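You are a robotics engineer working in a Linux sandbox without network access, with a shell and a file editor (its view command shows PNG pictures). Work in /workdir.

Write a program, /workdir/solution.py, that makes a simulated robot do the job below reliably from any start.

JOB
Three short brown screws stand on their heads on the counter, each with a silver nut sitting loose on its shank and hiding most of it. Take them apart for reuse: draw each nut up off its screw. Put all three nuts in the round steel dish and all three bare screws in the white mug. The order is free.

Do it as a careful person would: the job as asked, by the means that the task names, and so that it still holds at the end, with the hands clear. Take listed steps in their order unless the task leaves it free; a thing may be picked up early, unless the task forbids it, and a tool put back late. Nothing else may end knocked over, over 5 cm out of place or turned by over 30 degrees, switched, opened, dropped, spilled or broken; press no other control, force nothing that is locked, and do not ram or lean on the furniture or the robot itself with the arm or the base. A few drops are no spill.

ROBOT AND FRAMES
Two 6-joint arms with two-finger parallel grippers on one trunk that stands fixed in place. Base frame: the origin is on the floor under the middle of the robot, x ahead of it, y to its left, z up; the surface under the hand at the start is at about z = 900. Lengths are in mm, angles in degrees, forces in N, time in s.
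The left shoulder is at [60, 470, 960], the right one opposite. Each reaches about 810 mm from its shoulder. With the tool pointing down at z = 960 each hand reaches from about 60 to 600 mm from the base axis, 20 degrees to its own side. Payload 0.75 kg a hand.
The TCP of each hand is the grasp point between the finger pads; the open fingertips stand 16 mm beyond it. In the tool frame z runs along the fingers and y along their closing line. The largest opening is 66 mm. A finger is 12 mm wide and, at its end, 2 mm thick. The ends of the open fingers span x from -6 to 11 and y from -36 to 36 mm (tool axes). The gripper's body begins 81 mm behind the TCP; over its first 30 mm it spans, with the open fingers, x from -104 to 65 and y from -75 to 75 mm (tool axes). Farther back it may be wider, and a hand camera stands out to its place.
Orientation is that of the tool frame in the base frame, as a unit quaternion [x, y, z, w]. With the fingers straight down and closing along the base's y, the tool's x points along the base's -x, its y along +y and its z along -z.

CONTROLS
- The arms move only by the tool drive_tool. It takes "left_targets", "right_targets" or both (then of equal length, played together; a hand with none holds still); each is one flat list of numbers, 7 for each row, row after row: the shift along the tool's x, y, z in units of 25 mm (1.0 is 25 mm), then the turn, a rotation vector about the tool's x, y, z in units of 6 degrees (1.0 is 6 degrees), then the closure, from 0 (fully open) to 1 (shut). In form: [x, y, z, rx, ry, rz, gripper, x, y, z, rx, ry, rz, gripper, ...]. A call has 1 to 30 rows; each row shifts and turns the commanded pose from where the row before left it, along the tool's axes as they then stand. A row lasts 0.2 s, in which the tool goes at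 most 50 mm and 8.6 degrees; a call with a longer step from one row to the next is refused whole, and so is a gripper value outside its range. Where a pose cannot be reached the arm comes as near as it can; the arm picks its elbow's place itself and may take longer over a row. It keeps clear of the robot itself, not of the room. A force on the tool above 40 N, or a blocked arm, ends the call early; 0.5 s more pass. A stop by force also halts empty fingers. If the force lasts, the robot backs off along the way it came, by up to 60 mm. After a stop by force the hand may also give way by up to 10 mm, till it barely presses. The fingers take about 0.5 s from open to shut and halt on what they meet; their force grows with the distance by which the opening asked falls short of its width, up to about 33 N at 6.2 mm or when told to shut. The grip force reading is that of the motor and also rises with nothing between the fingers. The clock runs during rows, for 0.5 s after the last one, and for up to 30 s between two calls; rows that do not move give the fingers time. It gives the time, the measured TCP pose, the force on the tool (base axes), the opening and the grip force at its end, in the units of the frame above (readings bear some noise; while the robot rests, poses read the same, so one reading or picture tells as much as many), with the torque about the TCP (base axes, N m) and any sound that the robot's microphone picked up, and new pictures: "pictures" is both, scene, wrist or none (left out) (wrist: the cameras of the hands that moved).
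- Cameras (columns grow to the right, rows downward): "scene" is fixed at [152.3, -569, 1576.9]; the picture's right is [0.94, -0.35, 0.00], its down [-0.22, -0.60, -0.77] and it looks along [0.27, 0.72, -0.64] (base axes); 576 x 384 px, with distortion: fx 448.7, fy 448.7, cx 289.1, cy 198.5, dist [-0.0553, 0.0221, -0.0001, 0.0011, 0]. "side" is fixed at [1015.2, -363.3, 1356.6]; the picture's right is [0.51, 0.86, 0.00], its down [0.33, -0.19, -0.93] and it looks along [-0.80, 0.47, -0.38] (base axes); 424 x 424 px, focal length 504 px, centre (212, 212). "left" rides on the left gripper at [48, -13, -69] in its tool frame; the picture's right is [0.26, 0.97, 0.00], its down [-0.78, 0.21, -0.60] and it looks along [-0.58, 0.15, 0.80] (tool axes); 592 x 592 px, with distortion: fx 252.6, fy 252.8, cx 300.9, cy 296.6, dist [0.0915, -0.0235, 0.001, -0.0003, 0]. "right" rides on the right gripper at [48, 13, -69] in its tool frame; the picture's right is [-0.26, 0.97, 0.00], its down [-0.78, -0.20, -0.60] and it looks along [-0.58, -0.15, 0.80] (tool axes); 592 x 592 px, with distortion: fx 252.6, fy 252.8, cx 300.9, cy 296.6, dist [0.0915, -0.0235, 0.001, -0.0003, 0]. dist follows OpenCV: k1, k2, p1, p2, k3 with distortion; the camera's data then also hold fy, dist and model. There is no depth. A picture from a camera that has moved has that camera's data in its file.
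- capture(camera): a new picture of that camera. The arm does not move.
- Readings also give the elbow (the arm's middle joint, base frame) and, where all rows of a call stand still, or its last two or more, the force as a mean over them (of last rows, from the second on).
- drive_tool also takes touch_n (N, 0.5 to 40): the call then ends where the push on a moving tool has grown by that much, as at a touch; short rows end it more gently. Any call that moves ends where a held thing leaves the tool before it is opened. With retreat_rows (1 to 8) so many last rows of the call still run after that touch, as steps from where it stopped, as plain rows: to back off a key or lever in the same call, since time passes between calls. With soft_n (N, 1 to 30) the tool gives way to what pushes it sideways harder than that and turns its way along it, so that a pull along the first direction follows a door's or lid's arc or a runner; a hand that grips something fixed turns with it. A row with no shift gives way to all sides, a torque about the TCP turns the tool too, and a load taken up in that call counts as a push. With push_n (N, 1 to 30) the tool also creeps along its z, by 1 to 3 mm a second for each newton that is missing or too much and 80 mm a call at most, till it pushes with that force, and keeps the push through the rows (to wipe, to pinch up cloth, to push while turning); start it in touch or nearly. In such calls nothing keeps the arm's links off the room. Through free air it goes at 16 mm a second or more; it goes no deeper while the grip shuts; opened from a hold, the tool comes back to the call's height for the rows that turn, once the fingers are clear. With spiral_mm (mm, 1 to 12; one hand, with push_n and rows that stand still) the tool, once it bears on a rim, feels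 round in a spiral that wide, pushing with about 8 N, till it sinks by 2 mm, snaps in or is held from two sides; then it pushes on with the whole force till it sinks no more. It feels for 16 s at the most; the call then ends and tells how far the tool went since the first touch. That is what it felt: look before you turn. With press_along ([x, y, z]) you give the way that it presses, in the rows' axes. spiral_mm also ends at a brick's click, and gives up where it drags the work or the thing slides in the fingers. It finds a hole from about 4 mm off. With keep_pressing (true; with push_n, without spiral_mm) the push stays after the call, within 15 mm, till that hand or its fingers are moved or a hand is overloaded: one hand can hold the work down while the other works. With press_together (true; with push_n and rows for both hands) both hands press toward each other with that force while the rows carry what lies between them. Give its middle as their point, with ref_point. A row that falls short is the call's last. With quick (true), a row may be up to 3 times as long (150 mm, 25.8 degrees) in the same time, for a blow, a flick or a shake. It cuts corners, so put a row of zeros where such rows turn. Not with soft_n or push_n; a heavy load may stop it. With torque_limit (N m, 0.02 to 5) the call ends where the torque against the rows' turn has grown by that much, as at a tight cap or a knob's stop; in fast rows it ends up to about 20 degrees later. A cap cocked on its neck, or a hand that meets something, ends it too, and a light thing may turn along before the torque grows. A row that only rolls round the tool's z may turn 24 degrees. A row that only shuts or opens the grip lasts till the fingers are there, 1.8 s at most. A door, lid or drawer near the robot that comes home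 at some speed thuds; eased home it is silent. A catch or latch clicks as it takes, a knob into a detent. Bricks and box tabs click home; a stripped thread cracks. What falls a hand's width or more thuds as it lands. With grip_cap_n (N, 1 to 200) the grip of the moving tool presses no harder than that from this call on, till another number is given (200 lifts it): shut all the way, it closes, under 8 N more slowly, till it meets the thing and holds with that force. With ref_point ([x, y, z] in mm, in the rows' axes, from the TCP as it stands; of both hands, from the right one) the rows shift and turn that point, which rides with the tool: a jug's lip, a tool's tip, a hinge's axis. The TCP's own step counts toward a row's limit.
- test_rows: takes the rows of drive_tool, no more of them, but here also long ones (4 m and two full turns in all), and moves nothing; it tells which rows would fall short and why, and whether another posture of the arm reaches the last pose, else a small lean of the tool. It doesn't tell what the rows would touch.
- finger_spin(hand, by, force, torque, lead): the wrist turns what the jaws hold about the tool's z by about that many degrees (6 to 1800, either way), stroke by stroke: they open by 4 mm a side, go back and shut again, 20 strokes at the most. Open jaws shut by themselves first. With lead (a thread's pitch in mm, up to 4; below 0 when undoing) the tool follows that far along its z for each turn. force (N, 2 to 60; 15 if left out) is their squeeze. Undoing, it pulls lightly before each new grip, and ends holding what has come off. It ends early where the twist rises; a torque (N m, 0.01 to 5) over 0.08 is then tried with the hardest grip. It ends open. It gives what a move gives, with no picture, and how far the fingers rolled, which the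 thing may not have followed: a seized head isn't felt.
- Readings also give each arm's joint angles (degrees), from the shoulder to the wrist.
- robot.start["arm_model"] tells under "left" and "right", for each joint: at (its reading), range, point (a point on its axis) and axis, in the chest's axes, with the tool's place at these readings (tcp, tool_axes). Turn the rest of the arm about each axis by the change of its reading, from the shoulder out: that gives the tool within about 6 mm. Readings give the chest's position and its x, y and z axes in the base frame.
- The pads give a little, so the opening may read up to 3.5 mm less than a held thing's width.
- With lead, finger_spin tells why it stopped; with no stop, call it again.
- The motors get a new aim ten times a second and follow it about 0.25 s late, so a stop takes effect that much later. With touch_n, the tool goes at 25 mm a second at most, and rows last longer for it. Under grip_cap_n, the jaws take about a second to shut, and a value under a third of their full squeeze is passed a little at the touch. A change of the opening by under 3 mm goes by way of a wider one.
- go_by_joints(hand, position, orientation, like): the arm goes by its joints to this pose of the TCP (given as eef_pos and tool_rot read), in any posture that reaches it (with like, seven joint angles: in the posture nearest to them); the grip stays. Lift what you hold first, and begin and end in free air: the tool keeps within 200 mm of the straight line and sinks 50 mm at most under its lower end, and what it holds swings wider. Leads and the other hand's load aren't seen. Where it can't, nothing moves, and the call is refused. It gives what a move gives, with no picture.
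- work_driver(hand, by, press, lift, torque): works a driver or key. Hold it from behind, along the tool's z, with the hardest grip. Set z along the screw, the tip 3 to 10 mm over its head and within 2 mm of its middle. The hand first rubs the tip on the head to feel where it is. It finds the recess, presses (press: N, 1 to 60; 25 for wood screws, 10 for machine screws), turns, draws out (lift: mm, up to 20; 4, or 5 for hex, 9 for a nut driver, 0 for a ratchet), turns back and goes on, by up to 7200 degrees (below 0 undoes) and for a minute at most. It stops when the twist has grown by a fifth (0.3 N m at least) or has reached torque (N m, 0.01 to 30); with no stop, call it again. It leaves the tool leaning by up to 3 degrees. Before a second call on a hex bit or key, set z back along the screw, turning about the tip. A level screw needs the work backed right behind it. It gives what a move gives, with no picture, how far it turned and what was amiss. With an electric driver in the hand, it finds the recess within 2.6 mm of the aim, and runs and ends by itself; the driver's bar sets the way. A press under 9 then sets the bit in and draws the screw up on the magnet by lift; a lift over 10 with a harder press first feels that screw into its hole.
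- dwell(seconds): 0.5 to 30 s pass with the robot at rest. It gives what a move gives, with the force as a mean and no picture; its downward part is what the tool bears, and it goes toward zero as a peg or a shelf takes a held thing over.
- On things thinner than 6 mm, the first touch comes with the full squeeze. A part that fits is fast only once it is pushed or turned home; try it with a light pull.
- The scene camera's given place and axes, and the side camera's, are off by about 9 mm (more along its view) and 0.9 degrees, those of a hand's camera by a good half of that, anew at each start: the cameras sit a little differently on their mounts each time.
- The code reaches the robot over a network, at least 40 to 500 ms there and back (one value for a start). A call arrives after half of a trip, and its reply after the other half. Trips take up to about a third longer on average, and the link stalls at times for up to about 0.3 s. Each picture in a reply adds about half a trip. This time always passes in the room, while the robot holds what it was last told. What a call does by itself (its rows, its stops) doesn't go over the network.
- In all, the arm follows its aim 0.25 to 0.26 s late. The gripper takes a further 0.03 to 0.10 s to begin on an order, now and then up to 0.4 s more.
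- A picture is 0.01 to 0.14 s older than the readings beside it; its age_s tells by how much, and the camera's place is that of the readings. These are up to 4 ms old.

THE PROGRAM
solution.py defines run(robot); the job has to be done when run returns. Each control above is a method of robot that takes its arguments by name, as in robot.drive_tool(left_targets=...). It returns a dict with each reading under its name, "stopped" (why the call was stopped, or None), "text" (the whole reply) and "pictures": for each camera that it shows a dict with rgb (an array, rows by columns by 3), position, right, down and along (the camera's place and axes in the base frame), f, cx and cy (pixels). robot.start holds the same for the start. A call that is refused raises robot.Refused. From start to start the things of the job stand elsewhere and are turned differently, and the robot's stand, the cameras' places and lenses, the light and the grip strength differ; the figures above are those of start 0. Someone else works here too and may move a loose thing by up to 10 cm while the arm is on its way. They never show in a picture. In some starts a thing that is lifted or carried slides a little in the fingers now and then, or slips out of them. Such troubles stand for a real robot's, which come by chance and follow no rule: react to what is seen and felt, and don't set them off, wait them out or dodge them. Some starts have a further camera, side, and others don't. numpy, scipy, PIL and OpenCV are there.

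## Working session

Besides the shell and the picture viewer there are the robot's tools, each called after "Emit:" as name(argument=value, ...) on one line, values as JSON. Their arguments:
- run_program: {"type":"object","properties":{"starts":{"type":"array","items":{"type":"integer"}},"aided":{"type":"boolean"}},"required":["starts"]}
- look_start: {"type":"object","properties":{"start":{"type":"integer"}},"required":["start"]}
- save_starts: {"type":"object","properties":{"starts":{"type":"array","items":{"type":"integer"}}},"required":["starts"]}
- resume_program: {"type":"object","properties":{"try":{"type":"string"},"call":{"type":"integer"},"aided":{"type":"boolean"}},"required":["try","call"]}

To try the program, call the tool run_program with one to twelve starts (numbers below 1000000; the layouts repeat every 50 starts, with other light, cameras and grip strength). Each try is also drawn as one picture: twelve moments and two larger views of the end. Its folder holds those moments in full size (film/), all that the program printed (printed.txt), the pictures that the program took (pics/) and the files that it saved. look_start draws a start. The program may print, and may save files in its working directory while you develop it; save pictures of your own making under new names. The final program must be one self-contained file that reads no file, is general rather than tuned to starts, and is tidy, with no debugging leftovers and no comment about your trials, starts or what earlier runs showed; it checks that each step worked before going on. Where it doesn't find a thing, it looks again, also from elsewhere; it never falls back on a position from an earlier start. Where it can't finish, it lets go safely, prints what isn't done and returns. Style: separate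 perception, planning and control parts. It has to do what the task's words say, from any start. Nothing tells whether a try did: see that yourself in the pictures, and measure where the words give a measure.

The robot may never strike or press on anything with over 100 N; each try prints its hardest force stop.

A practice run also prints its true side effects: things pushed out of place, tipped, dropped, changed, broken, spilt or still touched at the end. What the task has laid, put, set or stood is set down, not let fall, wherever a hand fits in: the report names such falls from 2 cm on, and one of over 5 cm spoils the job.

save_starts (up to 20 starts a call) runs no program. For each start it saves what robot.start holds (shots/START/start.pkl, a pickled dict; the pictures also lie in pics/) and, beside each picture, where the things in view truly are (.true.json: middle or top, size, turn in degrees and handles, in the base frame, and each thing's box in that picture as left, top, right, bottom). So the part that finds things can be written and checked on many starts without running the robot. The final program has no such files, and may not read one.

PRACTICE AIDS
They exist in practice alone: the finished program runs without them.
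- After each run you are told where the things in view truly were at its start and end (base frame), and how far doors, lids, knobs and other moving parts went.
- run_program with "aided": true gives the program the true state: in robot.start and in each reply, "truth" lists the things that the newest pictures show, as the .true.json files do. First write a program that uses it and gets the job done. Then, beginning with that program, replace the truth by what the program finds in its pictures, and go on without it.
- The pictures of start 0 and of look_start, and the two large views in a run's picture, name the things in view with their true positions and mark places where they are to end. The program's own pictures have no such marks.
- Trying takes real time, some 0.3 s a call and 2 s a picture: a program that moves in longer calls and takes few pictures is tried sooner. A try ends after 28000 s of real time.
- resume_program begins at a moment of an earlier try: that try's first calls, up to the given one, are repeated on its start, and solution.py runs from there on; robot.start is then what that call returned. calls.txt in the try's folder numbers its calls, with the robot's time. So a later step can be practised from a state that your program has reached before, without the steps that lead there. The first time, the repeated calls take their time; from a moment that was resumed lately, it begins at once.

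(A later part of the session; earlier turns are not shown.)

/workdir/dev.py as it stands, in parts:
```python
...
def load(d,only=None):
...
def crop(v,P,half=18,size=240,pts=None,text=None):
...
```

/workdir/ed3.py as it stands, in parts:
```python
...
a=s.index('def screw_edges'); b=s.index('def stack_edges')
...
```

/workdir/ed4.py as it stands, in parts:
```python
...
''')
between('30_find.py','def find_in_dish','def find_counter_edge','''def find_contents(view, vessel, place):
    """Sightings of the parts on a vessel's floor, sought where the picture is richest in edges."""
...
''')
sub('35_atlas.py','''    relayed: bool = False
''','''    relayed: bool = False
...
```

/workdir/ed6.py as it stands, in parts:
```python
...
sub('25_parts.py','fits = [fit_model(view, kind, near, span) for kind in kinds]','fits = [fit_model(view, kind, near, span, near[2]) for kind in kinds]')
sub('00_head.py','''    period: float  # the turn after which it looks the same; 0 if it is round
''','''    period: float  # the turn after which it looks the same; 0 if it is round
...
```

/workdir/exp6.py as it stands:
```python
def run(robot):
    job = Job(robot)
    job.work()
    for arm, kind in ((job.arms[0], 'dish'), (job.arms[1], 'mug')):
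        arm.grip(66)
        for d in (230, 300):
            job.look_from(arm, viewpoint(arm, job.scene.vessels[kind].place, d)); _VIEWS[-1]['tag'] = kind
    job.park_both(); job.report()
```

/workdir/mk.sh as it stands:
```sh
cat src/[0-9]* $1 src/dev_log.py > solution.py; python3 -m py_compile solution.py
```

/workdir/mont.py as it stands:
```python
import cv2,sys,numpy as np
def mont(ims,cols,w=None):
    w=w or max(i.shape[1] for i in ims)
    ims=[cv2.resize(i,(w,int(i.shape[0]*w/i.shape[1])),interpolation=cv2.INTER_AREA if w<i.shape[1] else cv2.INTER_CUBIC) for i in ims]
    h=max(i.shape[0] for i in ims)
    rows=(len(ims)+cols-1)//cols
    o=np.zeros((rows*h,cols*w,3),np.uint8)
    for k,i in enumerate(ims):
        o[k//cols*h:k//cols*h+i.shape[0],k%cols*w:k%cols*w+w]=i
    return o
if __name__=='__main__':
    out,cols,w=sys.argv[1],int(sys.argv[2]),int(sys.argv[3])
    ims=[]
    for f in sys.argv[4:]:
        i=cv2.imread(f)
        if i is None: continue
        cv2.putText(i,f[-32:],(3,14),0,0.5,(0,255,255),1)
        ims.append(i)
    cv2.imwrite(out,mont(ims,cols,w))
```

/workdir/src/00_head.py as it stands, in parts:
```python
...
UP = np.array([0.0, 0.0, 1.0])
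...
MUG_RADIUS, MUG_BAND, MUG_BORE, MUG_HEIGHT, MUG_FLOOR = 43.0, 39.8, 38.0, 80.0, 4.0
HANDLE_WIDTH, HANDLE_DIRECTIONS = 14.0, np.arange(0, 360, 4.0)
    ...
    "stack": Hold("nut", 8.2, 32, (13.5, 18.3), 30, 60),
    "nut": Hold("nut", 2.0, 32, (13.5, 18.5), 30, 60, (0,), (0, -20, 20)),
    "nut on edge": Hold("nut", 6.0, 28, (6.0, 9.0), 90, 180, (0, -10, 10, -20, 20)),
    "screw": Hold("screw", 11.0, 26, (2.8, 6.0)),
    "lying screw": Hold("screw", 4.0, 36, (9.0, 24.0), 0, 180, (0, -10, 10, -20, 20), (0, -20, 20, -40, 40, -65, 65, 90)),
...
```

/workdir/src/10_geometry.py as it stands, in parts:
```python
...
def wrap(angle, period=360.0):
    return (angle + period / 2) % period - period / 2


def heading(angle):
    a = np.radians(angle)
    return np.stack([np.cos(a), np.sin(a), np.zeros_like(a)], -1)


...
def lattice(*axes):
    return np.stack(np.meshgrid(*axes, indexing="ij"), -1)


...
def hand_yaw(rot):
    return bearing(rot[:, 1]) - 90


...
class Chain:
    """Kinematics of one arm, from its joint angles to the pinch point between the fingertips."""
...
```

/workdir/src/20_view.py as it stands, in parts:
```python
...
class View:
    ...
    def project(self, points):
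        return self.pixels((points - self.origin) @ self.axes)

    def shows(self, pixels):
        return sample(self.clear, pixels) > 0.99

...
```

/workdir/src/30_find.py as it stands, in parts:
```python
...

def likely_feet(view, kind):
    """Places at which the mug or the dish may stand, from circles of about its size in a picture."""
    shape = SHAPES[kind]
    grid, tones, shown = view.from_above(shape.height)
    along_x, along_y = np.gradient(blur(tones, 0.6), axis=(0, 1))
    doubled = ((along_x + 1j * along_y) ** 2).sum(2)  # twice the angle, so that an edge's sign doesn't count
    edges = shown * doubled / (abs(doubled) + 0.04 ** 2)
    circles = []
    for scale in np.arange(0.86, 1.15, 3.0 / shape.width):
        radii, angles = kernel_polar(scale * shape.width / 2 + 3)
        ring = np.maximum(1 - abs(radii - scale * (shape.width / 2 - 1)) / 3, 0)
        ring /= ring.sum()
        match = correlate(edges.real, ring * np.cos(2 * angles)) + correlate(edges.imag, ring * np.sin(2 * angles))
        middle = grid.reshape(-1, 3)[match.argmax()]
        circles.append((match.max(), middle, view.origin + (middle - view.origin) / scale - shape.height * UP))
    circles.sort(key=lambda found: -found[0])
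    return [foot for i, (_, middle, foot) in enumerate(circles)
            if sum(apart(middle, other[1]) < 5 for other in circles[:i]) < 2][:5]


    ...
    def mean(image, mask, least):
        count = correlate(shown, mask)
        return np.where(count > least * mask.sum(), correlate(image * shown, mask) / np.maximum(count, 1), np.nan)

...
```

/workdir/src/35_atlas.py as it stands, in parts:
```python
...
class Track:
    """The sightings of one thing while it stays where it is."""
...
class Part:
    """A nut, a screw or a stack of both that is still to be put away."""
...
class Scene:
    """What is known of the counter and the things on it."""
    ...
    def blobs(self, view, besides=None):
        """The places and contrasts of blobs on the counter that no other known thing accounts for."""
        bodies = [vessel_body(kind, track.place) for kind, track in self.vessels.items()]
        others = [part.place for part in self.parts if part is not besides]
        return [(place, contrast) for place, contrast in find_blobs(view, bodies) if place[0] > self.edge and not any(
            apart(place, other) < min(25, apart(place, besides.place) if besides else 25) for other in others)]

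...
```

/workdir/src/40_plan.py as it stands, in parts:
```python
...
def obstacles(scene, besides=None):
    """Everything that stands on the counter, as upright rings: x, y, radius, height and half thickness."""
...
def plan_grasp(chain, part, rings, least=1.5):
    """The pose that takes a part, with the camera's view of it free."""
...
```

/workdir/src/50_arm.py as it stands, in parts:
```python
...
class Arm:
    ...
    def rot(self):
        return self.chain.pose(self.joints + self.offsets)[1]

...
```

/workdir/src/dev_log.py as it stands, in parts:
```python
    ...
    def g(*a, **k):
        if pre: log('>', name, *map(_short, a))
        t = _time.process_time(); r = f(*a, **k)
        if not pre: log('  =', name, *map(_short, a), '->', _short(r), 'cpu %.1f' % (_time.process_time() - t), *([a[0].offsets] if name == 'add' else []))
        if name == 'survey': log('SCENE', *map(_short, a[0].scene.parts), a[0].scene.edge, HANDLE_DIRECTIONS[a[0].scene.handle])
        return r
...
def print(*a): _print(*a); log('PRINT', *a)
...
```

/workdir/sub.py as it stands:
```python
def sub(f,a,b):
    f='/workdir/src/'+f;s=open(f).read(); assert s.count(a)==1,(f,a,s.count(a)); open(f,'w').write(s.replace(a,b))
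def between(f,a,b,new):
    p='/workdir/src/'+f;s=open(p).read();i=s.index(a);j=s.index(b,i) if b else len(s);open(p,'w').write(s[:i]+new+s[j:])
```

Emit:
run_program(starts=[62,64,65,66,67,68])

```text
start 62: the program ran to its end; ended at 541 s after 281 calls; force stops 0; side effects: none; picture: runs/014_start62/film.png
truly, at the start (base frame, mm): nut middle [440.0, -260.0, 910.0], turned -90.0 degrees; steel parts dish middle [309.0, 3.0, 921.0], turned -87.0 degrees; tube screw middle [440.0, -260.0, 911.0], turned -90.0 degrees; enamel mug middle [438.0, -153.0, 940.0], turned -19.0 degrees; nut middle [310.0, -250.0, 910.0], turned -90.0 degrees; tube screw middle [310.0, -250.0, 911.0], turned -90.0 degrees; nut middle [400.0, 160.0, 910.0], turned -90.0 degrees; tube screw middle [400.0, 160.0, 911.0], turned -90.0 degrees; rubber wedge middle [706.0, 625.0, 1052.0], turned -149.0 degrees; flat screwdriver middle [677.0, 337.0, 912.0], turned 32.0 degrees
truly, at the end (base frame, mm): nut middle [324.0, -23.0, 918.0], turned -33.0 degrees; steel parts dish middle [309.0, 3.0, 921.0], turned -87.0 degrees; tube screw middle [417.0, -148.0, 916.0], turned -23.0 degrees; enamel mug middle [438.0, -153.0, 940.0], turned -19.0 degrees; nut middle [291.0, 3.0, 918.0], turned -58.0 degrees; tube screw middle [424.0, -166.0, 915.0], turned -128.0 degrees; nut middle [324.0, 27.0, 918.0], turned -148.0 degrees; tube screw middle [436.0, -138.0, 915.0], turned -170.0 degrees; lid middle [440.0, -655.0, 1110.0], turned -90.0 degrees; water bottle middle [440.0, -655.0, 1006.0], turned -90.0 degrees; flat screwdriver middle [677.0, 337.0, 912.0], turned 32.0 degrees; kettle lid middle [328.0, -805.0, 1037.0], turned 180.0 degrees
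Setback with a screw: it slipped out of the fingers.
Setback with a screw: it slipped out of the fingers.
All nuts are in the dish.
All screws are in the mug.

start 64: the program ran to its end; ended at 560 s after 277 calls; force stops 0; side effects: none; picture: runs/014_start64/film.png
truly, at the start (base frame, mm): nut middle [490.0, -260.0, 910.0], turned -90.0 degrees; steel parts dish middle [398.0, 32.0, 921.0], turned -20.0 degrees; tube screw middle [490.0, -260.0, 911.0], turned -90.0 degrees; enamel mug middle [520.0, -131.0, 940.0], turned 174.0 degrees; nut middle [360.0, -250.0, 910.0], turned -90.0 degrees; tube screw middle [360.0, -250.0, 911.0], turned -90.0 degrees; nut middle [450.0, 160.0, 910.0], turned -90.0 degrees; tube screw middle [450.0, 160.0, 911.0], turned -90.0 degrees
truly, at the end (base frame, mm): nut middle [417.0, 33.0, 918.0], turned -62.0 degrees; steel parts dish middle [398.0, 32.0, 921.0], turned -20.0 degrees; tube screw middle [535.0, -121.0, 915.0], turned -132.0 degrees; enamel mug middle [520.0, -130.0, 940.0], turned 174.0 degrees; nut middle [383.0, 5.0, 918.0], turned -63.0 degrees; tube screw middle [547.0, -142.0, 915.0], turned 103.0 degrees; nut middle [384.0, 58.0, 918.0], turned -112.0 degrees; tube screw middle [560.0, -122.0, 911.0], turned 20.0 degrees; lid middle [490.0, -655.0, 1110.0], turned -90.0 degrees; water bottle middle [490.0, -655.0, 1006.0], turned -90.0 degrees; kettle lid middle [378.0, -805.0, 1037.0], turned 180.0 degrees; flat screwdriver middle [727.0, 337.0, 912.0], turned 32.0 degrees
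Setback with a screw: it slipped out of the fingers.
Setback with a screw: it slipped out of the fingers.
All nuts are in the dish.
All screws are in the mug.

start 65: the program ran to its end; ended at 1143 s after 491 calls; force stops 0; side effects: none; picture: runs/014_start65/film.png
truly, at the start (base frame, mm): nut middle [440.0, -160.0, 910.0], turned -90.0 degrees; steel parts dish middle [401.0, 132.0, 921.0], turned 81.0 degrees; tube screw middle [440.0, -160.0, 911.0], turned -90.0 degrees; enamel mug middle [419.0, -60.0, 940.0], turned 168.0 degrees; nut middle [310.0, -150.0, 910.0], turned -90.0 degrees; tube screw middle [310.0, -150.0, 911.0], turned -90.0 degrees; nut middle [400.0, 260.0, 910.0], turned -90.0 degrees; tube screw middle [400.0, 260.0, 911.0], turned -90.0 degrees
truly, at the end (base frame, mm): nut middle [415.0, 105.0, 918.0], turned -164.0 degrees; steel parts dish middle [401.0, 132.0, 921.0], turned 81.0 degrees; tube screw middle [431.0, -63.0, 915.0], turned -143.0 degrees; enamel mug middle [420.0, -59.0, 940.0], turned 168.0 degrees; nut middle [372.0, 150.0, 918.0], turned -45.0 degrees; tube screw middle [372.0, -69.0, 911.0], turned -108.0 degrees; nut middle [402.0, 132.0, 918.0], turned -106.0 degrees; tube screw middle [457.0, -64.0, 911.0], turned -41.0 degrees; lid middle [440.0, -555.0, 1110.0], turned -90.0 degrees; water bottle middle [440.0, -555.0, 1006.0], turned -90.0 degrees; stove kettle middle [345.0, -705.0, 1012.0], turned 180.0 degrees; flat screwdriver middle [677.0, 437.0, 912.0], turned 32.0 degrees; cross-head screwdriver middle [726.0, 330.0, 913.0], turned 16.0 degrees
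Setback with a screw: it isn't where it was.
Setback with a screw: it slipped out of the fingers.
Setback with a nut: it slipped out of the fingers.
Setback with a screw: it slipped out of the fingers.
Setback with a screw: there's no room to take it.
Setback with a screw: there's no room to take it.
Setback with a nut: it slipped out of the fingers.
Setback with a screw: there's no room to take it.
Setback with a screw: there's no room to take it.
Setback with a screw: there's no room to take it.
Setback with a screw: there's no room to take it.
Setback with a screw: there's no room to take it.
Setback with a screw: there's no room to take it.
Setback with a screw: there's no room to take it.
Setback with a screw: there's no room to take it.
Setback with a screw: there's no room to take it.
Setback with a screw: there's no room to take it.
Setback with a screw: there's no room to take it.
Setback with a screw: there's no room to take it.
Setback with a screw: there's no room to take it.
Setback with a screw: there's no room to take it.
Setback with a screw: there's no room to take it.
Setback with a screw: there's no room to take it.
Setback with a screw: there's no room to take it.
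Setback with a screw: there's no room to take it.
All nuts are in the dish.
Not done: only 2 of 3 screws are known to be in the mug.

start 66: the program ran to its end; ended at 1246 s after 579 calls; force stops 0; side effects: nut was dropped, not set down; nut was dropped, not set down; nut was let fall 9 cm into its place; nut was let fall 8 cm into its place; picture: runs/014_start66/film.png
truly, at the start (base frame, mm): nut middle [490.0, -160.0, 910.0], turned -90.0 degrees; steel parts dish middle [452.0, 135.0, 921.0], turned -83.0 degrees; tube screw middle [490.0, -160.0, 911.0], turned -90.0 degrees; enamel mug middle [488.0, -55.0, 940.0], turned 68.0 degrees; nut middle [360.0, -150.0, 910.0], turned -90.0 degrees; tube screw middle [360.0, -150.0, 911.0], turned -90.0 degrees; nut middle [450.0, 260.0, 910.0], turned -90.0 degrees; tube screw middle [450.0, 260.0, 911.0], turned -90.0 degrees
truly, at the end (base frame, mm): nut middle [436.0, 162.0, 918.0], turned -100.0 degrees; steel parts dish middle [452.0, 135.0, 921.0], turned -83.0 degrees; tube screw middle [459.0, -73.0, 911.0], turned -94.0 degrees; enamel mug middle [488.0, -55.0, 940.0], turned 68.0 degrees; nut middle [442.0, 120.0, 918.0], turned -40.0 degrees; tube screw middle [478.0, -91.0, 911.0], turned -1.0 degrees; nut middle [457.0, 91.0, 922.0], turned 30.0 degrees; tube screw middle [554.0, 105.0, 911.0], turned -46.0 degrees; water bottle middle [490.0, -555.0, 1006.0], turned -90.0 degrees; kettle lid middle [378.0, -705.0, 1037.0], turned 180.0 degrees; stove kettle middle [395.0, -705.0, 1012.0], turned 180.0 degrees
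Setback with a nut: it slipped out of the fingers.
Setback with a nut: it slipped out of the fingers.
Setback with a screw: it slipped out of the fingers.
Setback with a screw: it slipped out of the fingers.
Setback with a screw: there's no room to take it.
Setback with a screw: there's no room to take it.
Setback with a screw: there's no room to take it.
Setback with a screw: there's no room to take it.
Setback with a screw: there's no room to take it.
Setback with a screw: there's no room to take it.
Setback with a screw: there's no room to take it.
Setback with a screw: there's no room to take it.
Setback with a screw: there's no room to take it.
Setback with a screw: there's no room to take it.
Setback with a screw: there's no room to take it.
Setback with a screw: there's no room to take it.
Setback with a screw: there's no room to take it.
Setback with a screw: there's no room to take it.
Setback with a screw: there's no room to take it.
Setback with a screw: there's no room to take it.
All nuts are in the dish.
Not done: only 1 of 3 screws are known to be in the mug.

start 67: the program ran to its end; ended at 458 s after 274 calls; force stops 0; side effects: none; picture: runs/014_start67/film.png
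truly, at the start (base frame, mm): nut middle [540.0, -210.0, 910.0], turned -90.0 degrees; steel parts dish middle [416.0, 76.0, 921.0], turned 105.0 degrees; tube screw middle [540.0, -210.0, 911.0], turned -90.0 degrees; enamel mug middle [556.0, -108.0, 940.0], turned 114.0 degrees; nut middle [410.0, -200.0, 910.0], turned -90.0 degrees; tube screw middle [410.0, -200.0, 911.0], turned -90.0 degrees; nut middle [500.0, 210.0, 910.0], turned -90.0 degrees; tube screw middle [500.0, 210.0, 911.0], turned -90.0 degrees
truly, at the end (base frame, mm): nut middle [427.0, 95.0, 918.0], turned -122.0 degrees; steel parts dish middle [416.0, 76.0, 921.0], turned 105.0 degrees; tube screw middle [584.0, -106.0, 915.0], turned 45.0 degrees; enamel mug middle [556.0, -108.0, 940.0], turned 114.0 degrees; nut middle [407.0, 62.0, 918.0], turned -64.0 degrees; tube screw middle [561.0, -120.0, 915.0], turned -75.0 degrees; nut middle [390.0, 90.0, 918.0], turned -82.0 degrees; tube screw middle [573.0, -114.0, 921.0], turned -132.0 degrees; water bottle middle [540.0, -605.0, 1006.0], turned -90.0 degrees; kettle lid middle [428.0, -755.0, 1037.0], turned 180.0 degrees; stove kettle middle [445.0, -755.0, 1012.0], turned 180.0 degrees
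Setback with a screw: it slipped out of the fingers.
Setback with a screw: it slipped out of the fingers.
All nuts are in the dish.
All screws are in the mug.

start 68: the program ran to its end; ended at 1056 s after 424 calls; force stops 0; side effects: none; picture: runs/014_start68/film.png
truly, at the start (base frame, mm): nut middle [440.0, -210.0, 910.0], turned -90.0 degrees; steel parts dish middle [405.0, 86.0, 921.0], turned 164.0 degrees; tube screw middle [440.0, -210.0, 911.0], turned -90.0 degrees; enamel mug middle [394.0, -86.0, 940.0], turned 84.0 degrees; nut middle [310.0, -200.0, 910.0], turned -90.0 degrees; tube screw middle [310.0, -200.0, 911.0], turned -90.0 degrees; nut middle [400.0, 210.0, 910.0], turned -90.0 degrees; tube screw middle [400.0, 210.0, 911.0], turned -90.0 degrees
truly, at the end (base frame, mm): nut middle [636.0, 281.0, 904.0], turned 154.0 degrees; steel parts dish middle [405.0, 86.0, 921.0], turned 164.0 degrees; tube screw middle [397.0, -116.0, 916.0], turned -16.0 degrees; enamel mug middle [394.0, -86.0, 940.0], turned 84.0 degrees; nut middle [394.0, 69.0, 918.0], turned -62.0 degrees; tube screw middle [378.0, -116.0, 915.0], turned -90.0 degrees; nut middle [390.0, 111.0, 918.0], turned -47.0 degrees; lid middle [440.0, -605.0, 1110.0], turned -90.0 degrees; water bottle middle [440.0, -605.0, 1006.0], turned -90.0 degrees; flat screwdriver middle [677.0, 388.0, 912.0], turned 32.0 degrees; stove kettle middle [345.0, -755.0, 1012.0], turned 180.0 degrees
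Setback with a screw: it slipped out of the fingers.
Setback with a screw: it slipped out of the fingers.
Setback with a nut: it slipped out of the fingers.
Not done: only 2 of 3 nuts are known to be in the dish.
All screws are in the mug.
```

```bash
cd /workdir; grep -n "DROP\|SCENE\|identify\|was_there\|look_into" runs/014_start68/log.txt | tail -50 | cut -c1-150; cat > t29.py <<'EOF'
from dev import *
s,V,M=load('runs/014_start68')
P=np.array([636,281,904.]);ims=[]
V=[v for v in V if v.shows(v.project(P)) and v.n>90]
V.sort(key=lambda v:norm(v.origin-P))
for v in V[:24:2]: ims.append(crop(v,P,70,250,None,'%d %.0f'%(v.n,norm(v.origin-P))))
cv2.imwrite('v/a.png',mont(ims,6))
EOF
python3 t29.py
```

```text
153:DROP screw [ 376.33 -110.82 1014.93]
167:  = identify . . P(screw [390.6 -91.5 900. ] sb0) . . -> None cpu 0.9
174:  = identify . . P(screw [390.6 -91.5 900. ] sb0) . . -> None cpu 0.5
177:  = identify . . P(screw [390.6 -91.5 900. ] sb0) . . -> None cpu 0.8
178:> look_into . mug
219:  = identify . . P(stack [400.1 214.5 900. ] sb0) . . -> S(stack [396.1 213.2 898. ] 0.65) cpu 1.4
279:  = identify . . P(screw [400.7 213.2 900. ] sb0) . . -> S(screw [400.3 213.  898. ] 0.70) cpu 0.5
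313:DROP screw [ 299.38  162.61 1014.92]
330:  = identify . . P(screw [278.  152.6 900. ] sb0) . . -> None cpu 1.0
336:  = was_there . S(screw [250.3  70.3 898. ] 0.62) -> False cpu 0.0
337:  = identify . . P(screw [278.  152.6 900. ] sb0) . . -> S(screw [250.3  70.3 898. ] 0.62) cpu 0.5
351:  = was_there . S(screw [250.6  71.  898.8] 0.77) -> False cpu 0.0
352:  = identify . . P(screw [250.4  71.  899.9] sb0) . . -> S(screw [250.6  71.  898.8] 0.77) cpu 0.7
410:  = identify . . P(stack [ 446.7 -206.   900. ] sb0) . . -> S(stack [ 442.9 -205.5  898. ] 0.75) cpu 1.4
446:DROP nut [ 458.53  -49.36 1017.12]
459:  = identify . . P(nut [444.  -28.8 900. ] sb0) . . -> None cpu 0.7
462:  = identify . . P(nut [444.  -28.8 900. ] sb0) . . -> None cpu 1.1
469:  = identify . . P(nut [444.  -28.8 900. ] sb0) . . -> None cpu 0.6
472:  = identify . . P(nut [444.  -28.8 900. ] sb0) . . -> None cpu 0.9
473:> look_into . mug
502:> look_into . dish
544:  = identify . . P(screw [ 442.5 -204.9  900. ] sb0) . . -> S(screw [ 443.1 -205.8  898. ] 0.75) cpu 1.5
630:SCENE P(nut [439.1 -54.1 900. ] sb0) 232.0 [76. 80. 84. 88.]
640:  = identify . . P(nut [439.1 -54.1 900. ] sb0) . . -> None cpu 0.8
643:  = identify . . P(nut [439.1 -54.1 900. ] sb0) . . -> None cpu 1.2
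651:  = identify . . P(nut [439.1 -54.1 900. ] sb0) . . -> None cpu 0.4
654:  = identify . . P(nut [439.1 -54.1 900. ] sb0) . . -> None cpu 0.6
655:> look_into . mug
684:> look_into . dish
750:SCENE P(nut [426.  -44.9 900. ] sb0) 232.0 [80. 84. 88.]
760:  = identify . . P(nut [426.  -44.9 900. ] sb0) . . -> None cpu 0.7
763:  = identify . . P(nut [426.  -44.9 900. ] sb0) . . -> None cpu 1.3
771:  = identify . . P(nut [426.  -44.9 900. ] sb0) . . -> None cpu 0.6
774:  = identify . . P(nut [426.  -44.9 900. ] sb0) . . -> None cpu 0.9
775:> look_into . mug
804:> look_into . dish
875:SCENE P(nut [439.2 -54.3 900. ] sb0) 232.0 [80. 84. 88.]
885:  = identify . . P(nut [439.2 -54.3 900. ] sb0) . . -> None cpu 0.7
888:  = identify . . P(nut [439.2 -54.3 900. ] sb0) . . -> None cpu 1.1
896:  = identify . . P(nut [439.2 -54.3 900. ] sb0) . . -> None cpu 0.5
899:  = identify . . P(nut [439.2 -54.3 900. ] sb0) . . -> None cpu 0.9
900:> look_into . mug
929:> look_into . dish
995:SCENE P(nut [685.6 392.3 900. ] sb0) 234.0 [80. 84. 88.]
1004:  = was_there . S(nut on edge [677.8 379.9 900.2] 0.49) -> True cpu 0.0
1005:  = identify . . P(nut [685.6 392.3 900. ] sb0) . . -> None cpu 1.3
1010:  = was_there . S(nut on edge [675.7 380.1 901.8] 0.56) -> True cpu 0.0
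1011:  = identify . . P(nut [685.6 392.3 900. ] sb0) . . -> None cpu 0.8
1012:> look_into . mug
1042:> look_into . dish
```

View /workdir/v/a.png

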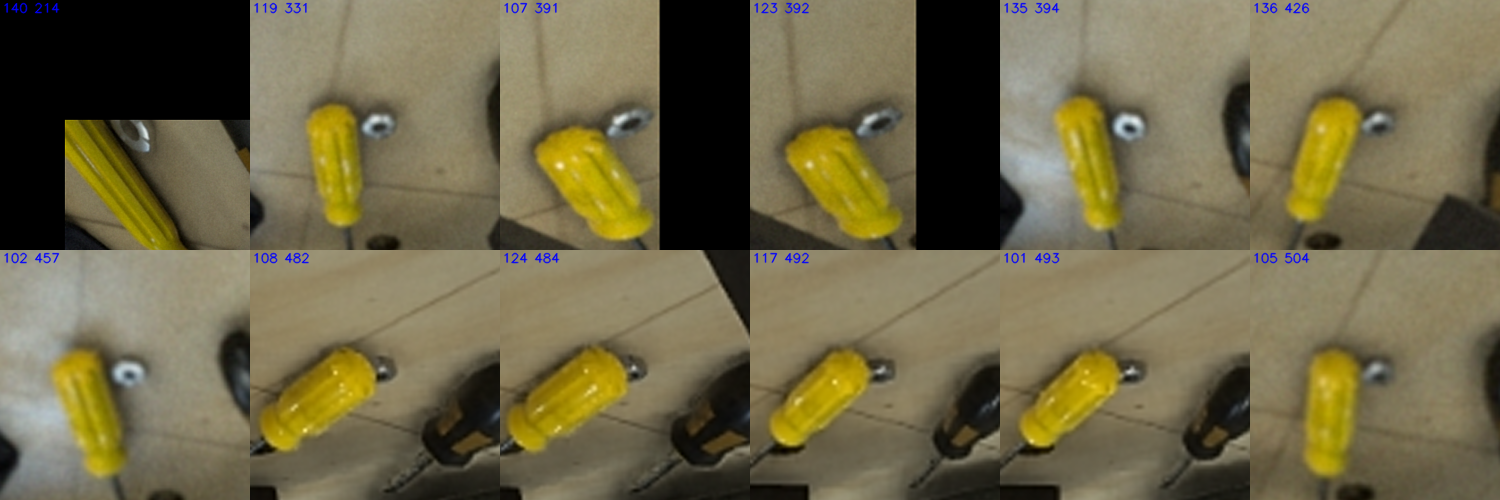

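```bash
cd /workdir && cat > ed7.py <<'EOF'
from sub import *
sub('00_head.py','30, 60, (0,), (0, -20, 20))','30, 60, (0, -10, 10), (0, -20, 20))')
sub('00_head.py','''(2.8, 6.0)),''','''(2.8, 6.0), rolls=(0, -10, 10, -20, 20)),''')
sub('35_atlas.py','''        others = [part.place for part in self.parts if part is not besides]
''','''        if 0 < self.handle.mean() < 0.15:
            bodies.append(handle_body(self.vessels["mug"].place, HANDLE_DIRECTIONS[self.handle]))
        others = [part.place for part in self.parts if part is not besides]
''')
sub('30_find.py','''def likely_feet''','''def handle_body(mug, directions):
    turns, radii, heights = lattice(np.r_[directions - 4, directions + 4], [MUG_RADIUS, 78], [18, 74]).reshape(-1, 3, 1).transpose(1, 0, 2)
    return mug + radii * heading(turns[:, 0]) + heights * UP


def likely_feet''')
EOF
python3 ed7.py; cat t22.py | head -50; cat > t30.py <<'EOF'
from dev import *
import time
s,V,M=load('runs/014_start66',[0])
ch=[Chain(s,k) for k in('left','right')]
sc=Scene([]);sc.vessels={'mug':Track(np.array([482,-71,900.])),'dish':Track(np.array([452,135,900.]))};sc.handle=abs(wrap(HANDLE_DIRECTIONS-68))<8
for P in ([554,105],[550,105],[545,105]):
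  for c in ch:
    t=time.time();g=plan_grasp(c,Part('screw',np.array(P+[900.])),obstacles(sc));print(g and (g.cost,hand_yaw(g.rot),g.rot[:,2]),time.time()-t)
EOF
python3 t30.py
```

```text
from t14 import *
from multiprocessing import Pool
def one(i):
    rng=np.random.default_rng(i);arms,S=layout(0);L,R=[a.chain for a in arms]
    off=np.array([rng.choice([-50,0,50]),rng.choice([0,50]),0])
    for p in S.parts:p.place=p.place+off
    S.edge=266+off[0]+15
    while 1:
        m=above([rng.uniform(350,570),rng.uniform(-150,-40)],0)+off*[0,1,0];d=above([rng.uniform(300,590),rng.uniform(0,100)],0)+off*[0,1,0];y=rng.uniform(-60,110)
        k=rng.integers(3)
        if k==1:m+=heading(rng.uniform(0,360))*rng.uniform(50,100)
        if k==2:d+=heading(rng.uniform(0,360))*rng.uniform(50,100)
        h=m+60*heading(y)
        if apart(m,d)>135 and apart(h,d)>105 and m[0]>S.edge+50 and d[0]>S.edge+70 and all(apart(p.place,m)>75 and apart(p.place,h)>45 and apart(p.place,d)>105 for p in S.parts):break
    S.vessels=dict(mug=Track(m),dish=Track(d));S.handle=abs(wrap(HANDLE_DIRECTIONS-y))<18
    g=[plan_grasp(L if p.place[1]>0 else R,p,obstacles(S,p)) for p in S.parts]
    nut,scr=usual_load('nut'),usual_load('screw');t=time.time()
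    mm=[plan_storing(c,scr,S) for c in(L,R)];dd=[plan_storing(c,nut,S) for c in(L,R)];t1=time.time()
    r=[plan_relay(L,R,scr,S),plan_relay(R,L,nut,S)]
    bad=not all(g) or not any(mm) or not any(dd) or not all(r) or max(x.cost for x in g+r)>55
    return bad,' '.join(map(str,[i,k,off[:2],m[:2].round(),round(y),d[:2].round(),'G',*map(sh,g),'| mug',*map(sh,mm),'| dish',*map(sh,dd),'| relay',*[sh(x)+str(x and x.tip[:2].round()) for x in r],'t %.1f %.1f'%(t1-t,time.time()-t1)]))
for b,s in Pool(2).imap(one,range(120)):
    if b:print(s)
(np.float64(61.621011400630515), np.float64(-51.46140843421689), array([ 0.09, -0.37, -0.93])) 0.10022139549255371
None 0.02841949462890625
(np.float64(67.7256363428527), np.float64(8.315731255073842), array([ 0.05, -0.34, -0.94])) 0.1107332706451416
None 0.02796649932861328
None 0.1277468204498291
None 0.028091907501220703
```

```bash
cd /workdir && sh mk.sh exp6.py
```

```text
(no output)
```

Emit:
run_program(starts=[100,101,102,103,112,113,114,115,116,117,118,119])

```text
start 100: the program ran to its end; ended at 516 s after 319 calls; force stops 0; side effects: none; picture: runs/015_start100/film.png
truly, at the start (base frame, mm): nut middle [490.0, -210.0, 910.0], turned -90.0 degrees; steel parts dish middle [504.0, 87.0, 921.0], turned -76.0 degrees; tube screw middle [490.0, -210.0, 911.0], turned -90.0 degrees; enamel mug middle [424.0, -82.0, 940.0], turned -25.0 degrees; nut middle [360.0, -200.0, 910.0], turned -90.0 degrees; tube screw middle [360.0, -200.0, 911.0], turned -90.0 degrees; nut middle [450.0, 210.0, 910.0], turned -90.0 degrees; tube screw middle [450.0, 210.0, 911.0], turned -90.0 degrees
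truly, at the end (base frame, mm): nut middle [489.0, 61.0, 918.0], turned -66.0 degrees; steel parts dish middle [504.0, 87.0, 921.0], turned -76.0 degrees; tube screw middle [406.0, -49.0, 916.0], turned 44.0 degrees; enamel mug middle [424.0, -81.0, 940.0], turned -25.0 degrees; nut middle [495.0, 103.0, 918.0], turned -40.0 degrees; tube screw middle [428.0, -56.0, 911.0], turned -10.0 degrees; nut middle [521.0, 87.0, 918.0], turned -101.0 degrees; tube screw middle [411.0, -73.0, 915.0], turned -110.0 degrees; lid middle [490.0, -605.0, 1110.0], turned -90.0 degrees; water bottle middle [490.0, -605.0, 1006.0], turned -90.0 degrees; kettle lid middle [378.0, -755.0, 1037.0], turned 180.0 degrees; stove kettle middle [395.0, -755.0, 1012.0], turned 180.0 degrees
All nuts are in the dish.
All screws are in the mug.

start 101: the program ran to its end; ended at 610 s after 334 calls; force stops 0; side effects: none; picture: runs/015_start101/film.png
truly, at the start (base frame, mm): nut middle [490.0, -160.0, 910.0], turned -90.0 degrees; steel parts dish middle [522.0, 90.0, 921.0], turned -63.0 degrees; tube screw middle [490.0, -160.0, 911.0], turned -90.0 degrees; enamel mug middle [528.0, -77.0, 940.0], turned -3.0 degrees; nut middle [360.0, -150.0, 910.0], turned -90.0 degrees; tube screw middle [360.0, -150.0, 911.0], turned -90.0 degrees; nut middle [450.0, 260.0, 910.0], turned -90.0 degrees; tube screw middle [450.0, 260.0, 911.0], turned -90.0 degrees
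truly, at the end (base frame, mm): nut middle [530.0, 105.0, 918.0], turned -99.0 degrees; steel parts dish middle [522.0, 90.0, 921.0], turned -63.0 degrees; tube screw middle [516.0, -75.0, 915.0], turned -114.0 degrees; enamel mug middle [528.0, -77.0, 940.0], turned -3.0 degrees; nut middle [496.0, 105.0, 918.0], turned -40.0 degrees; tube screw middle [535.0, -60.0, 915.0], turned -99.0 degrees; nut middle [512.0, 76.0, 918.0], turned -100.0 degrees; tube screw middle [485.0, -72.0, 911.0], turned 27.0 degrees; water bottle middle [490.0, -555.0, 1006.0], turned -90.0 degrees; kettle lid middle [378.0, -705.0, 1037.0], turned 180.0 degrees; stove kettle middle [395.0, -705.0, 1012.0], turned 180.0 degrees
Setback with a screw: it isn't where it was.
All nuts are in the dish.
All screws are in the mug.

start 102: the program ran to its end; ended at 489 s after 271 calls; force stops 0; side effects: none; picture: runs/015_start102/film.png
truly, at the start (base frame, mm): nut middle [440.0, -210.0, 910.0], turned -90.0 degrees; steel parts dish middle [353.0, 73.0, 921.0], turned -70.0 degrees; tube screw middle [440.0, -210.0, 911.0], turned -90.0 degrees; enamel mug middle [393.0, -115.0, 940.0], turned 12.0 degrees; nut middle [310.0, -200.0, 910.0], turned -90.0 degrees; tube screw middle [310.0, -200.0, 911.0], turned -90.0 degrees; nut middle [400.0, 210.0, 910.0], turned -90.0 degrees; tube screw middle [400.0, 210.0, 911.0], turned -90.0 degrees; lid middle [440.0, -605.0, 1110.0], turned -90.0 degrees
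truly, at the end (base frame, mm): nut middle [382.0, 74.0, 918.0], turned -58.0 degrees; steel parts dish middle [353.0, 73.0, 921.0], turned -70.0 degrees; tube screw middle [386.0, -114.0, 916.0], turned -62.0 degrees; enamel mug middle [393.0, -115.0, 940.0], turned 12.0 degrees; nut middle [344.0, 54.0, 918.0], turned -58.0 degrees; tube screw middle [369.0, -123.0, 915.0], turned -95.0 degrees; nut middle [339.0, 99.0, 918.0], turned -113.0 degrees; lid middle [440.0, -605.0, 1110.0], turned -90.0 degrees; water bottle middle [440.0, -605.0, 1006.0], turned -90.0 degrees; flat screwdriver middle [677.0, 387.0, 912.0], turned 32.0 degrees; stove kettle middle [345.0, -755.0, 1012.0], turned 180.0 degrees; cross-head screwdriver middle [726.0, 280.0, 913.0], turned 16.0 degrees
Setback with a screw: it isn't where it was.
All nuts are in the dish.
All screws are in the mug.

start 103: the program ran to its end; ended at 365 s after 234 calls; force stops 0; side effects: none; picture: runs/015_start103/film.png
truly, at the start (base frame, mm): nut middle [490.0, -160.0, 910.0], turned -90.0 degrees; steel parts dish middle [370.0, 125.0, 921.0], turned -34.0 degrees; tube screw middle [490.0, -160.0, 911.0], turned -90.0 degrees; enamel mug middle [375.0, -46.0, 940.0], turned -13.0 degrees; nut middle [360.0, -150.0, 910.0], turned -90.0 degrees; tube screw middle [360.0, -150.0, 911.0], turned -90.0 degrees; nut middle [450.0, 260.0, 910.0], turned -90.0 degrees; tube screw middle [450.0, 260.0, 911.0], turned -90.0 degrees; kettle lid middle [378.0, -705.0, 1037.0], turned 180.0 degrees; stove kettle middle [395.0, -705.0, 1012.0], turned 180.0 degrees; lid middle [490.0, -555.0, 1110.0], turned -90.0 degrees; water bottle middle [490.0, -555.0, 1006.0],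 turned -90.0 degrees
truly, at the end (base frame, mm): nut middle [356.0, 150.0, 918.0], turned -58.0 degrees; steel parts dish middle [370.0, 125.0, 921.0], turned -34.0 degrees; tube screw middle [348.0, -47.0, 916.0], turned -93.0 degrees; enamel mug middle [375.0, -46.0, 940.0], turned -13.0 degrees; nut middle [362.0, 110.0, 918.0], turned -143.0 degrees; nut middle [396.0, 110.0, 918.0], turned -84.0 degrees; water bottle middle [490.0, -555.0, 1006.0], turned -90.0 degrees; kettle lid middle [378.0, -705.0, 1037.0], turned 180.0 degrees; stove kettle middle [395.0, -705.0, 1012.0], turned 180.0 degrees; flat screwdriver middle [727.0, 437.0, 912.0], turned 32.0 degrees
All nuts are in the dish.
All screws are in the mug.

start 112: the program ran to its end; ended at 475 s after 252 calls; force stops 0; side effects: none; picture: runs/015_start112/film.png
truly, at the start (base frame, mm): nut middle [440.0, -260.0, 910.0], turned -90.0 degrees; steel parts dish middle [309.0, 3.0, 921.0], turned -87.0 degrees; tube screw middle [440.0, -260.0, 911.0], turned -90.0 degrees; enamel mug middle [438.0, -153.0, 940.0], turned -19.0 degrees; nut middle [310.0, -250.0, 910.0], turned -90.0 degrees; tube screw middle [310.0, -250.0, 911.0], turned -90.0 degrees; nut middle [400.0, 160.0, 910.0], turned -90.0 degrees; tube screw middle [400.0, 160.0, 911.0], turned -90.0 degrees; rubber wedge middle [706.0, 625.0, 1052.0], turned -149.0 degrees; flat screwdriver middle [677.0, 337.0, 912.0], turned 32.0 degrees
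truly, at the end (base frame, mm): nut middle [295.0, -22.0, 918.0], turned 2.0 degrees; steel parts dish middle [309.0, 3.0, 921.0], turned -87.0 degrees; tube screw middle [400.0, -138.0, 913.0], turned -131.0 degrees; enamel mug middle [438.0, -153.0, 940.0], turned -19.0 degrees; nut middle [336.0, -8.0, 918.0], turned -59.0 degrees; tube screw middle [422.0, -153.0, 915.0], turned -89.0 degrees; nut middle [295.0, 30.0, 918.0], turned -123.0 degrees; tube screw middle [438.0, -126.0, 914.0], turned 142.0 degrees; lid middle [440.0, -655.0, 1110.0], turned -90.0 degrees; water bottle middle [440.0, -655.0, 1006.0], turned -90.0 degrees; kettle lid middle [328.0, -805.0, 1037.0], turned 180.0 degrees
All nuts are in the dish.
All screws are in the mug.

start 113: the program ran to its end; ended at 722 s after 389 calls; force stops 0; side effects: none; picture: runs/015_start113/film.png
truly, at the start (base frame, mm): nut middle [490.0, -210.0, 910.0], turned -90.0 degrees; steel parts dish middle [517.0, 74.0, 921.0], turned 21.0 degrees; tube screw middle [490.0, -210.0, 911.0], turned -90.0 degrees; enamel mug middle [448.0, -84.0, 940.0], turned -177.0 degrees; nut middle [360.0, -200.0, 910.0], turned -90.0 degrees; tube screw middle [360.0, -200.0, 911.0], turned -90.0 degrees; nut middle [450.0, 210.0, 910.0], turned -90.0 degrees; tube screw middle [450.0, 210.0, 911.0], turned -90.0 degrees
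truly, at the end (base frame, mm): nut middle [506.0, 60.0, 918.0], turned -101.0 degrees; steel parts dish middle [517.0, 74.0, 921.0], turned 21.0 degrees; tube screw middle [418.0, -22.0, 915.0], turned -33.0 degrees; enamel mug middle [404.0, -30.0, 940.0], turned 177.0 degrees; nut middle [526.0, 91.0, 918.0], turned -102.0 degrees; tube screw middle [437.0, -23.0, 916.0], turned -114.0 degrees; nut middle [490.0, 90.0, 918.0], turned -101.0 degrees; tube screw middle [404.0, -45.0, 911.0], turned -35.0 degrees; lid middle [490.0, -605.0, 1110.0], turned -90.0 degrees; water bottle middle [490.0, -605.0, 1006.0], turned -90.0 degrees; kettle lid middle [378.0, -755.0, 1037.0], turned 180.0 degrees; stove kettle middle [395.0, -755.0, 1012.0], turned 180.0 degrees
Setback with a nut on edge: there's no room to take it.
Setback with a nut on edge: there's no room to take it.
Setback with a nut on edge: there's no room to take it.
Setback with a nut on edge: there's no room to take it.
All nuts are in the dish.
All screws are in the mug.

start 114: the program ran to its end; ended at 591 s after 289 calls; force stops 0; side effects: none; picture: runs/015_start114/film.png
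truly, at the start (base frame, mm): nut middle [490.0, -260.0, 910.0], turned -90.0 degrees; steel parts dish middle [398.0, 32.0, 921.0], turned -20.0 degrees; tube screw middle [490.0, -260.0, 911.0], turned -90.0 degrees; enamel mug middle [520.0, -131.0, 940.0], turned 174.0 degrees; nut middle [360.0, -250.0, 910.0], turned -90.0 degrees; tube screw middle [360.0, -250.0, 911.0], turned -90.0 degrees; nut middle [450.0, 160.0, 910.0], turned -90.0 degrees; tube screw middle [450.0, 160.0, 911.0], turned -90.0 degrees
truly, at the end (base frame, mm): nut middle [384.0, 7.0, 918.0], turned -63.0 degrees; steel parts dish middle [398.0, 32.0, 921.0], turned -20.0 degrees; tube screw middle [530.0, -135.0, 915.0], turned -76.0 degrees; enamel mug middle [520.0, -131.0, 940.0], turned 174.0 degrees; nut middle [432.0, 37.0, 918.0], turned -63.0 degrees; tube screw middle [542.0, -120.0, 916.0], turned -81.0 degrees; nut middle [389.0, 49.0, 918.0], turned -111.0 degrees; lid middle [490.0, -655.0, 1110.0], turned -90.0 degrees; water bottle middle [490.0, -655.0, 1006.0], turned -90.0 degrees; kettle lid middle [378.0, -805.0, 1037.0], turned 180.0 degrees; flat screwdriver middle [727.0, 337.0, 912.0], turned 32.0 degrees
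All nuts are in the dish.
All screws are in the mug.

start 115: the program ran to its end; ended at 547 s after 292 calls; force stops 0; side effects: none; picture: runs/015_start115/film.png
truly, at the start (base frame, mm): nut middle [440.0, -160.0, 910.0], turned -90.0 degrees; steel parts dish middle [401.0, 132.0, 921.0], turned 81.0 degrees; tube screw middle [440.0, -160.0, 911.0], turned -90.0 degrees; enamel mug middle [419.0, -60.0, 940.0], turned 168.0 degrees; nut middle [310.0, -150.0, 910.0], turned -90.0 degrees; tube screw middle [310.0, -150.0, 911.0], turned -90.0 degrees; nut middle [400.0, 260.0, 910.0], turned -90.0 degrees; tube screw middle [400.0, 260.0, 911.0], turned -90.0 degrees
truly, at the end (base frame, mm): nut middle [427.0, 115.0, 918.0], turned -81.0 degrees; steel parts dish middle [401.0, 132.0, 921.0], turned 81.0 degrees; tube screw middle [446.0, -42.0, 916.0], turned -99.0 degrees; enamel mug middle [419.0, -60.0, 940.0], turned 168.0 degrees; nut middle [394.0, 121.0, 918.0], turned -58.0 degrees; tube screw middle [418.0, -64.0, 915.0], turned -137.0 degrees; nut middle [386.0, 158.0, 918.0], turned -106.0 degrees; tube screw middle [433.0, -51.0, 916.0], turned 135.0 degrees; lid middle [440.0, -555.0, 1110.0], turned -90.0 degrees; water bottle middle [440.0, -555.0, 1006.0], turned -90.0 degrees; kettle lid middle [328.0, -705.0, 1037.0], turned 180.0 degrees; stove kettle middle [345.0, -705.0, 1012.0], turned 180.0 degrees; flat screwdriver middle [677.0, 437.0, 912.0], turned 32.0 degrees; cross-head screwdriver middle [726.0, 330.0, 913.0], turned 16.0 degrees
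Setback with a screw: it isn't where it was.
All nuts are in the dish.
All screws are in the mug.

start 116: the program ran to its end; ended at 526 s after 308 calls; force stops 0; side effects: none; picture: runs/015_start116/film.png
truly, at the start (base frame, mm): nut middle [490.0, -160.0, 910.0], turned -90.0 degrees; steel parts dish middle [452.0, 135.0, 921.0], turned -83.0 degrees; tube screw middle [490.0, -160.0, 911.0], turned -90.0 degrees; enamel mug middle [488.0, -55.0, 940.0], turned 67.0 degrees; nut middle [360.0, -150.0, 910.0], turned -90.0 degrees; tube screw middle [360.0, -150.0, 911.0], turned -90.0 degrees; nut middle [450.0, 260.0, 910.0], turned -90.0 degrees; tube screw middle [450.0, 260.0, 911.0], turned -90.0 degrees
truly, at the end (base frame, mm): nut middle [427.0, 150.0, 918.0], turned -100.0 degrees; steel parts dish middle [452.0, 135.0, 921.0], turned -83.0 degrees; tube screw middle [486.0, -71.0, 915.0], turned -63.0 degrees; enamel mug middle [488.0, -55.0, 940.0], turned 67.0 degrees; nut middle [452.0, 134.0, 918.0], turned -40.0 degrees; tube screw middle [501.0, -51.0, 915.0], turned -87.0 degrees; nut middle [479.0, 118.0, 918.0], turned -101.0 degrees; water bottle middle [490.0, -555.0, 1006.0], turned -90.0 degrees; kettle lid middle [378.0, -705.0, 1037.0], turned 180.0 degrees; stove kettle middle [395.0, -705.0, 1012.0], turned 180.0 degrees
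All nuts are in the dish.
All screws are in the mug.

start 117: the program ran to its end; ended at 444 s after 263 calls; force stops 0; side effects: none; picture: runs/015_start117/film.png
truly, at the start (base frame, mm): nut middle [540.0, -210.0, 910.0], turned -90.0 degrees; steel parts dish middle [416.0, 76.0, 921.0], turned 105.0 degrees; tube screw middle [540.0, -210.0, 911.0], turned -90.0 degrees; enamel mug middle [556.0, -108.0, 940.0], turned 114.0 degrees; nut middle [410.0, -200.0, 910.0], turned -90.0 degrees; tube screw middle [410.0, -200.0, 911.0], turned -90.0 degrees; nut middle [500.0, 210.0, 910.0], turned -90.0 degrees; tube screw middle [500.0, 210.0, 911.0], turned -90.0 degrees
truly, at the end (base frame, mm): nut middle [427.0, 94.0, 918.0], turned -122.0 degrees; steel parts dish middle [416.0, 76.0, 921.0], turned 105.0 degrees; tube screw middle [591.0, -124.0, 913.0], turned -153.0 degrees; enamel mug middle [556.0, -108.0, 940.0], turned 114.0 degrees; nut middle [411.0, 64.0, 918.0], turned -63.0 degrees; tube screw middle [573.0, -104.0, 915.0], turned -116.0 degrees; nut middle [389.0, 91.0, 918.0], turned -82.0 degrees; tube screw middle [568.0, -128.0, 916.0], turned -173.0 degrees; water bottle middle [540.0, -605.0, 1006.0], turned -90.0 degrees; kettle lid middle [428.0, -755.0, 1037.0], turned 180.0 degrees; stove kettle middle [445.0, -755.0, 1012.0], turned 180.0 degrees
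All nuts are in the dish.
All screws are in the mug.

start 118: the program ran to its end; ended at 521 s after 282 calls; force stops 0; side effects: none; picture: runs/015_start118/film.png
truly, at the start (base frame, mm): nut middle [440.0, -210.0, 910.0], turned -90.0 degrees; steel parts dish middle [405.0, 86.0, 921.0], turned 164.0 degrees; tube screw middle [440.0, -210.0, 911.0], turned -90.0 degrees; enamel mug middle [394.0, -86.0, 940.0], turned 84.0 degrees; nut middle [310.0, -200.0, 910.0], turned -90.0 degrees; tube screw middle [310.0, -200.0, 911.0], turned -90.0 degrees; nut middle [400.0, 210.0, 910.0], turned -90.0 degrees; tube screw middle [400.0, 210.0, 911.0], turned -90.0 degrees; flat screwdriver middle [677.0, 387.0, 912.0], turned 32.0 degrees
truly, at the end (base frame, mm): nut middle [379.0, 101.0, 918.0], turned -49.0 degrees; steel parts dish middle [405.0, 86.0, 921.0], turned 164.0 degrees; tube screw middle [312.0, -144.0, 916.0], turned -100.0 degrees; enamel mug middle [331.0, -124.0, 940.0], turned 85.0 degrees; nut middle [390.0, 61.0, 918.0], turned -122.0 degrees; tube screw middle [342.0, -123.0, 916.0], turned -103.0 degrees; nut middle [404.0, 86.0, 918.0], turned -47.0 degrees; lid middle [440.0, -605.0, 1110.0], turned -90.0 degrees; water bottle middle [440.0, -605.0, 1006.0], turned -90.0 degrees; kettle lid middle [328.0, -755.0, 1037.0], turned 180.0 degrees; flat screwdriver middle [677.0, 387.0, 912.0], turned 32.0 degrees; stove kettle middle [345.0, -755.0, 1012.0], turned 180.0 degrees
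All nuts are in the dish.
All screws are in the mug.

start 119: the program ran to its end; ended at 479 s after 262 calls; force stops 0; side effects: none; picture: runs/015_start119/film.png
truly, at the start (base frame, mm): nut middle [490.0, -260.0, 910.0], turned -90.0 degrees; steel parts dish middle [394.0, 17.0, 921.0], turned -100.0 degrees; tube screw middle [490.0, -260.0, 911.0], turned -90.0 degrees; enamel mug middle [409.0, -153.0, 940.0], turned -73.0 degrees; nut middle [360.0, -250.0, 910.0], turned -90.0 degrees; tube screw middle [360.0, -250.0, 911.0], turned -90.0 degrees; nut middle [450.0, 160.0, 910.0], turned -90.0 degrees; tube screw middle [450.0, 160.0, 911.0], turned -90.0 degrees
truly, at the end (base frame, mm): nut middle [413.0, 19.0, 918.0], turned -64.0 degrees; steel parts dish middle [394.0, 17.0, 921.0], turned -100.0 degrees; tube screw middle [416.0, -125.0, 916.0], turned -85.0 degrees; enamel mug middle [409.0, -153.0, 940.0], turned -73.0 degrees; nut middle [378.0, -8.0, 918.0], turned -64.0 degrees; tube screw middle [403.0, -139.0, 915.0], turned -85.0 degrees; nut middle [379.0, 42.0, 918.0], turned -114.0 degrees; tube screw middle [384.0, -148.0, 916.0], turned 154.0 degrees; lid middle [490.0, -655.0, 1110.0], turned -90.0 degrees; water bottle middle [490.0, -655.0, 1006.0], turned -90.0 degrees
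All nuts are in the dish.
All screws are in the mug.
```

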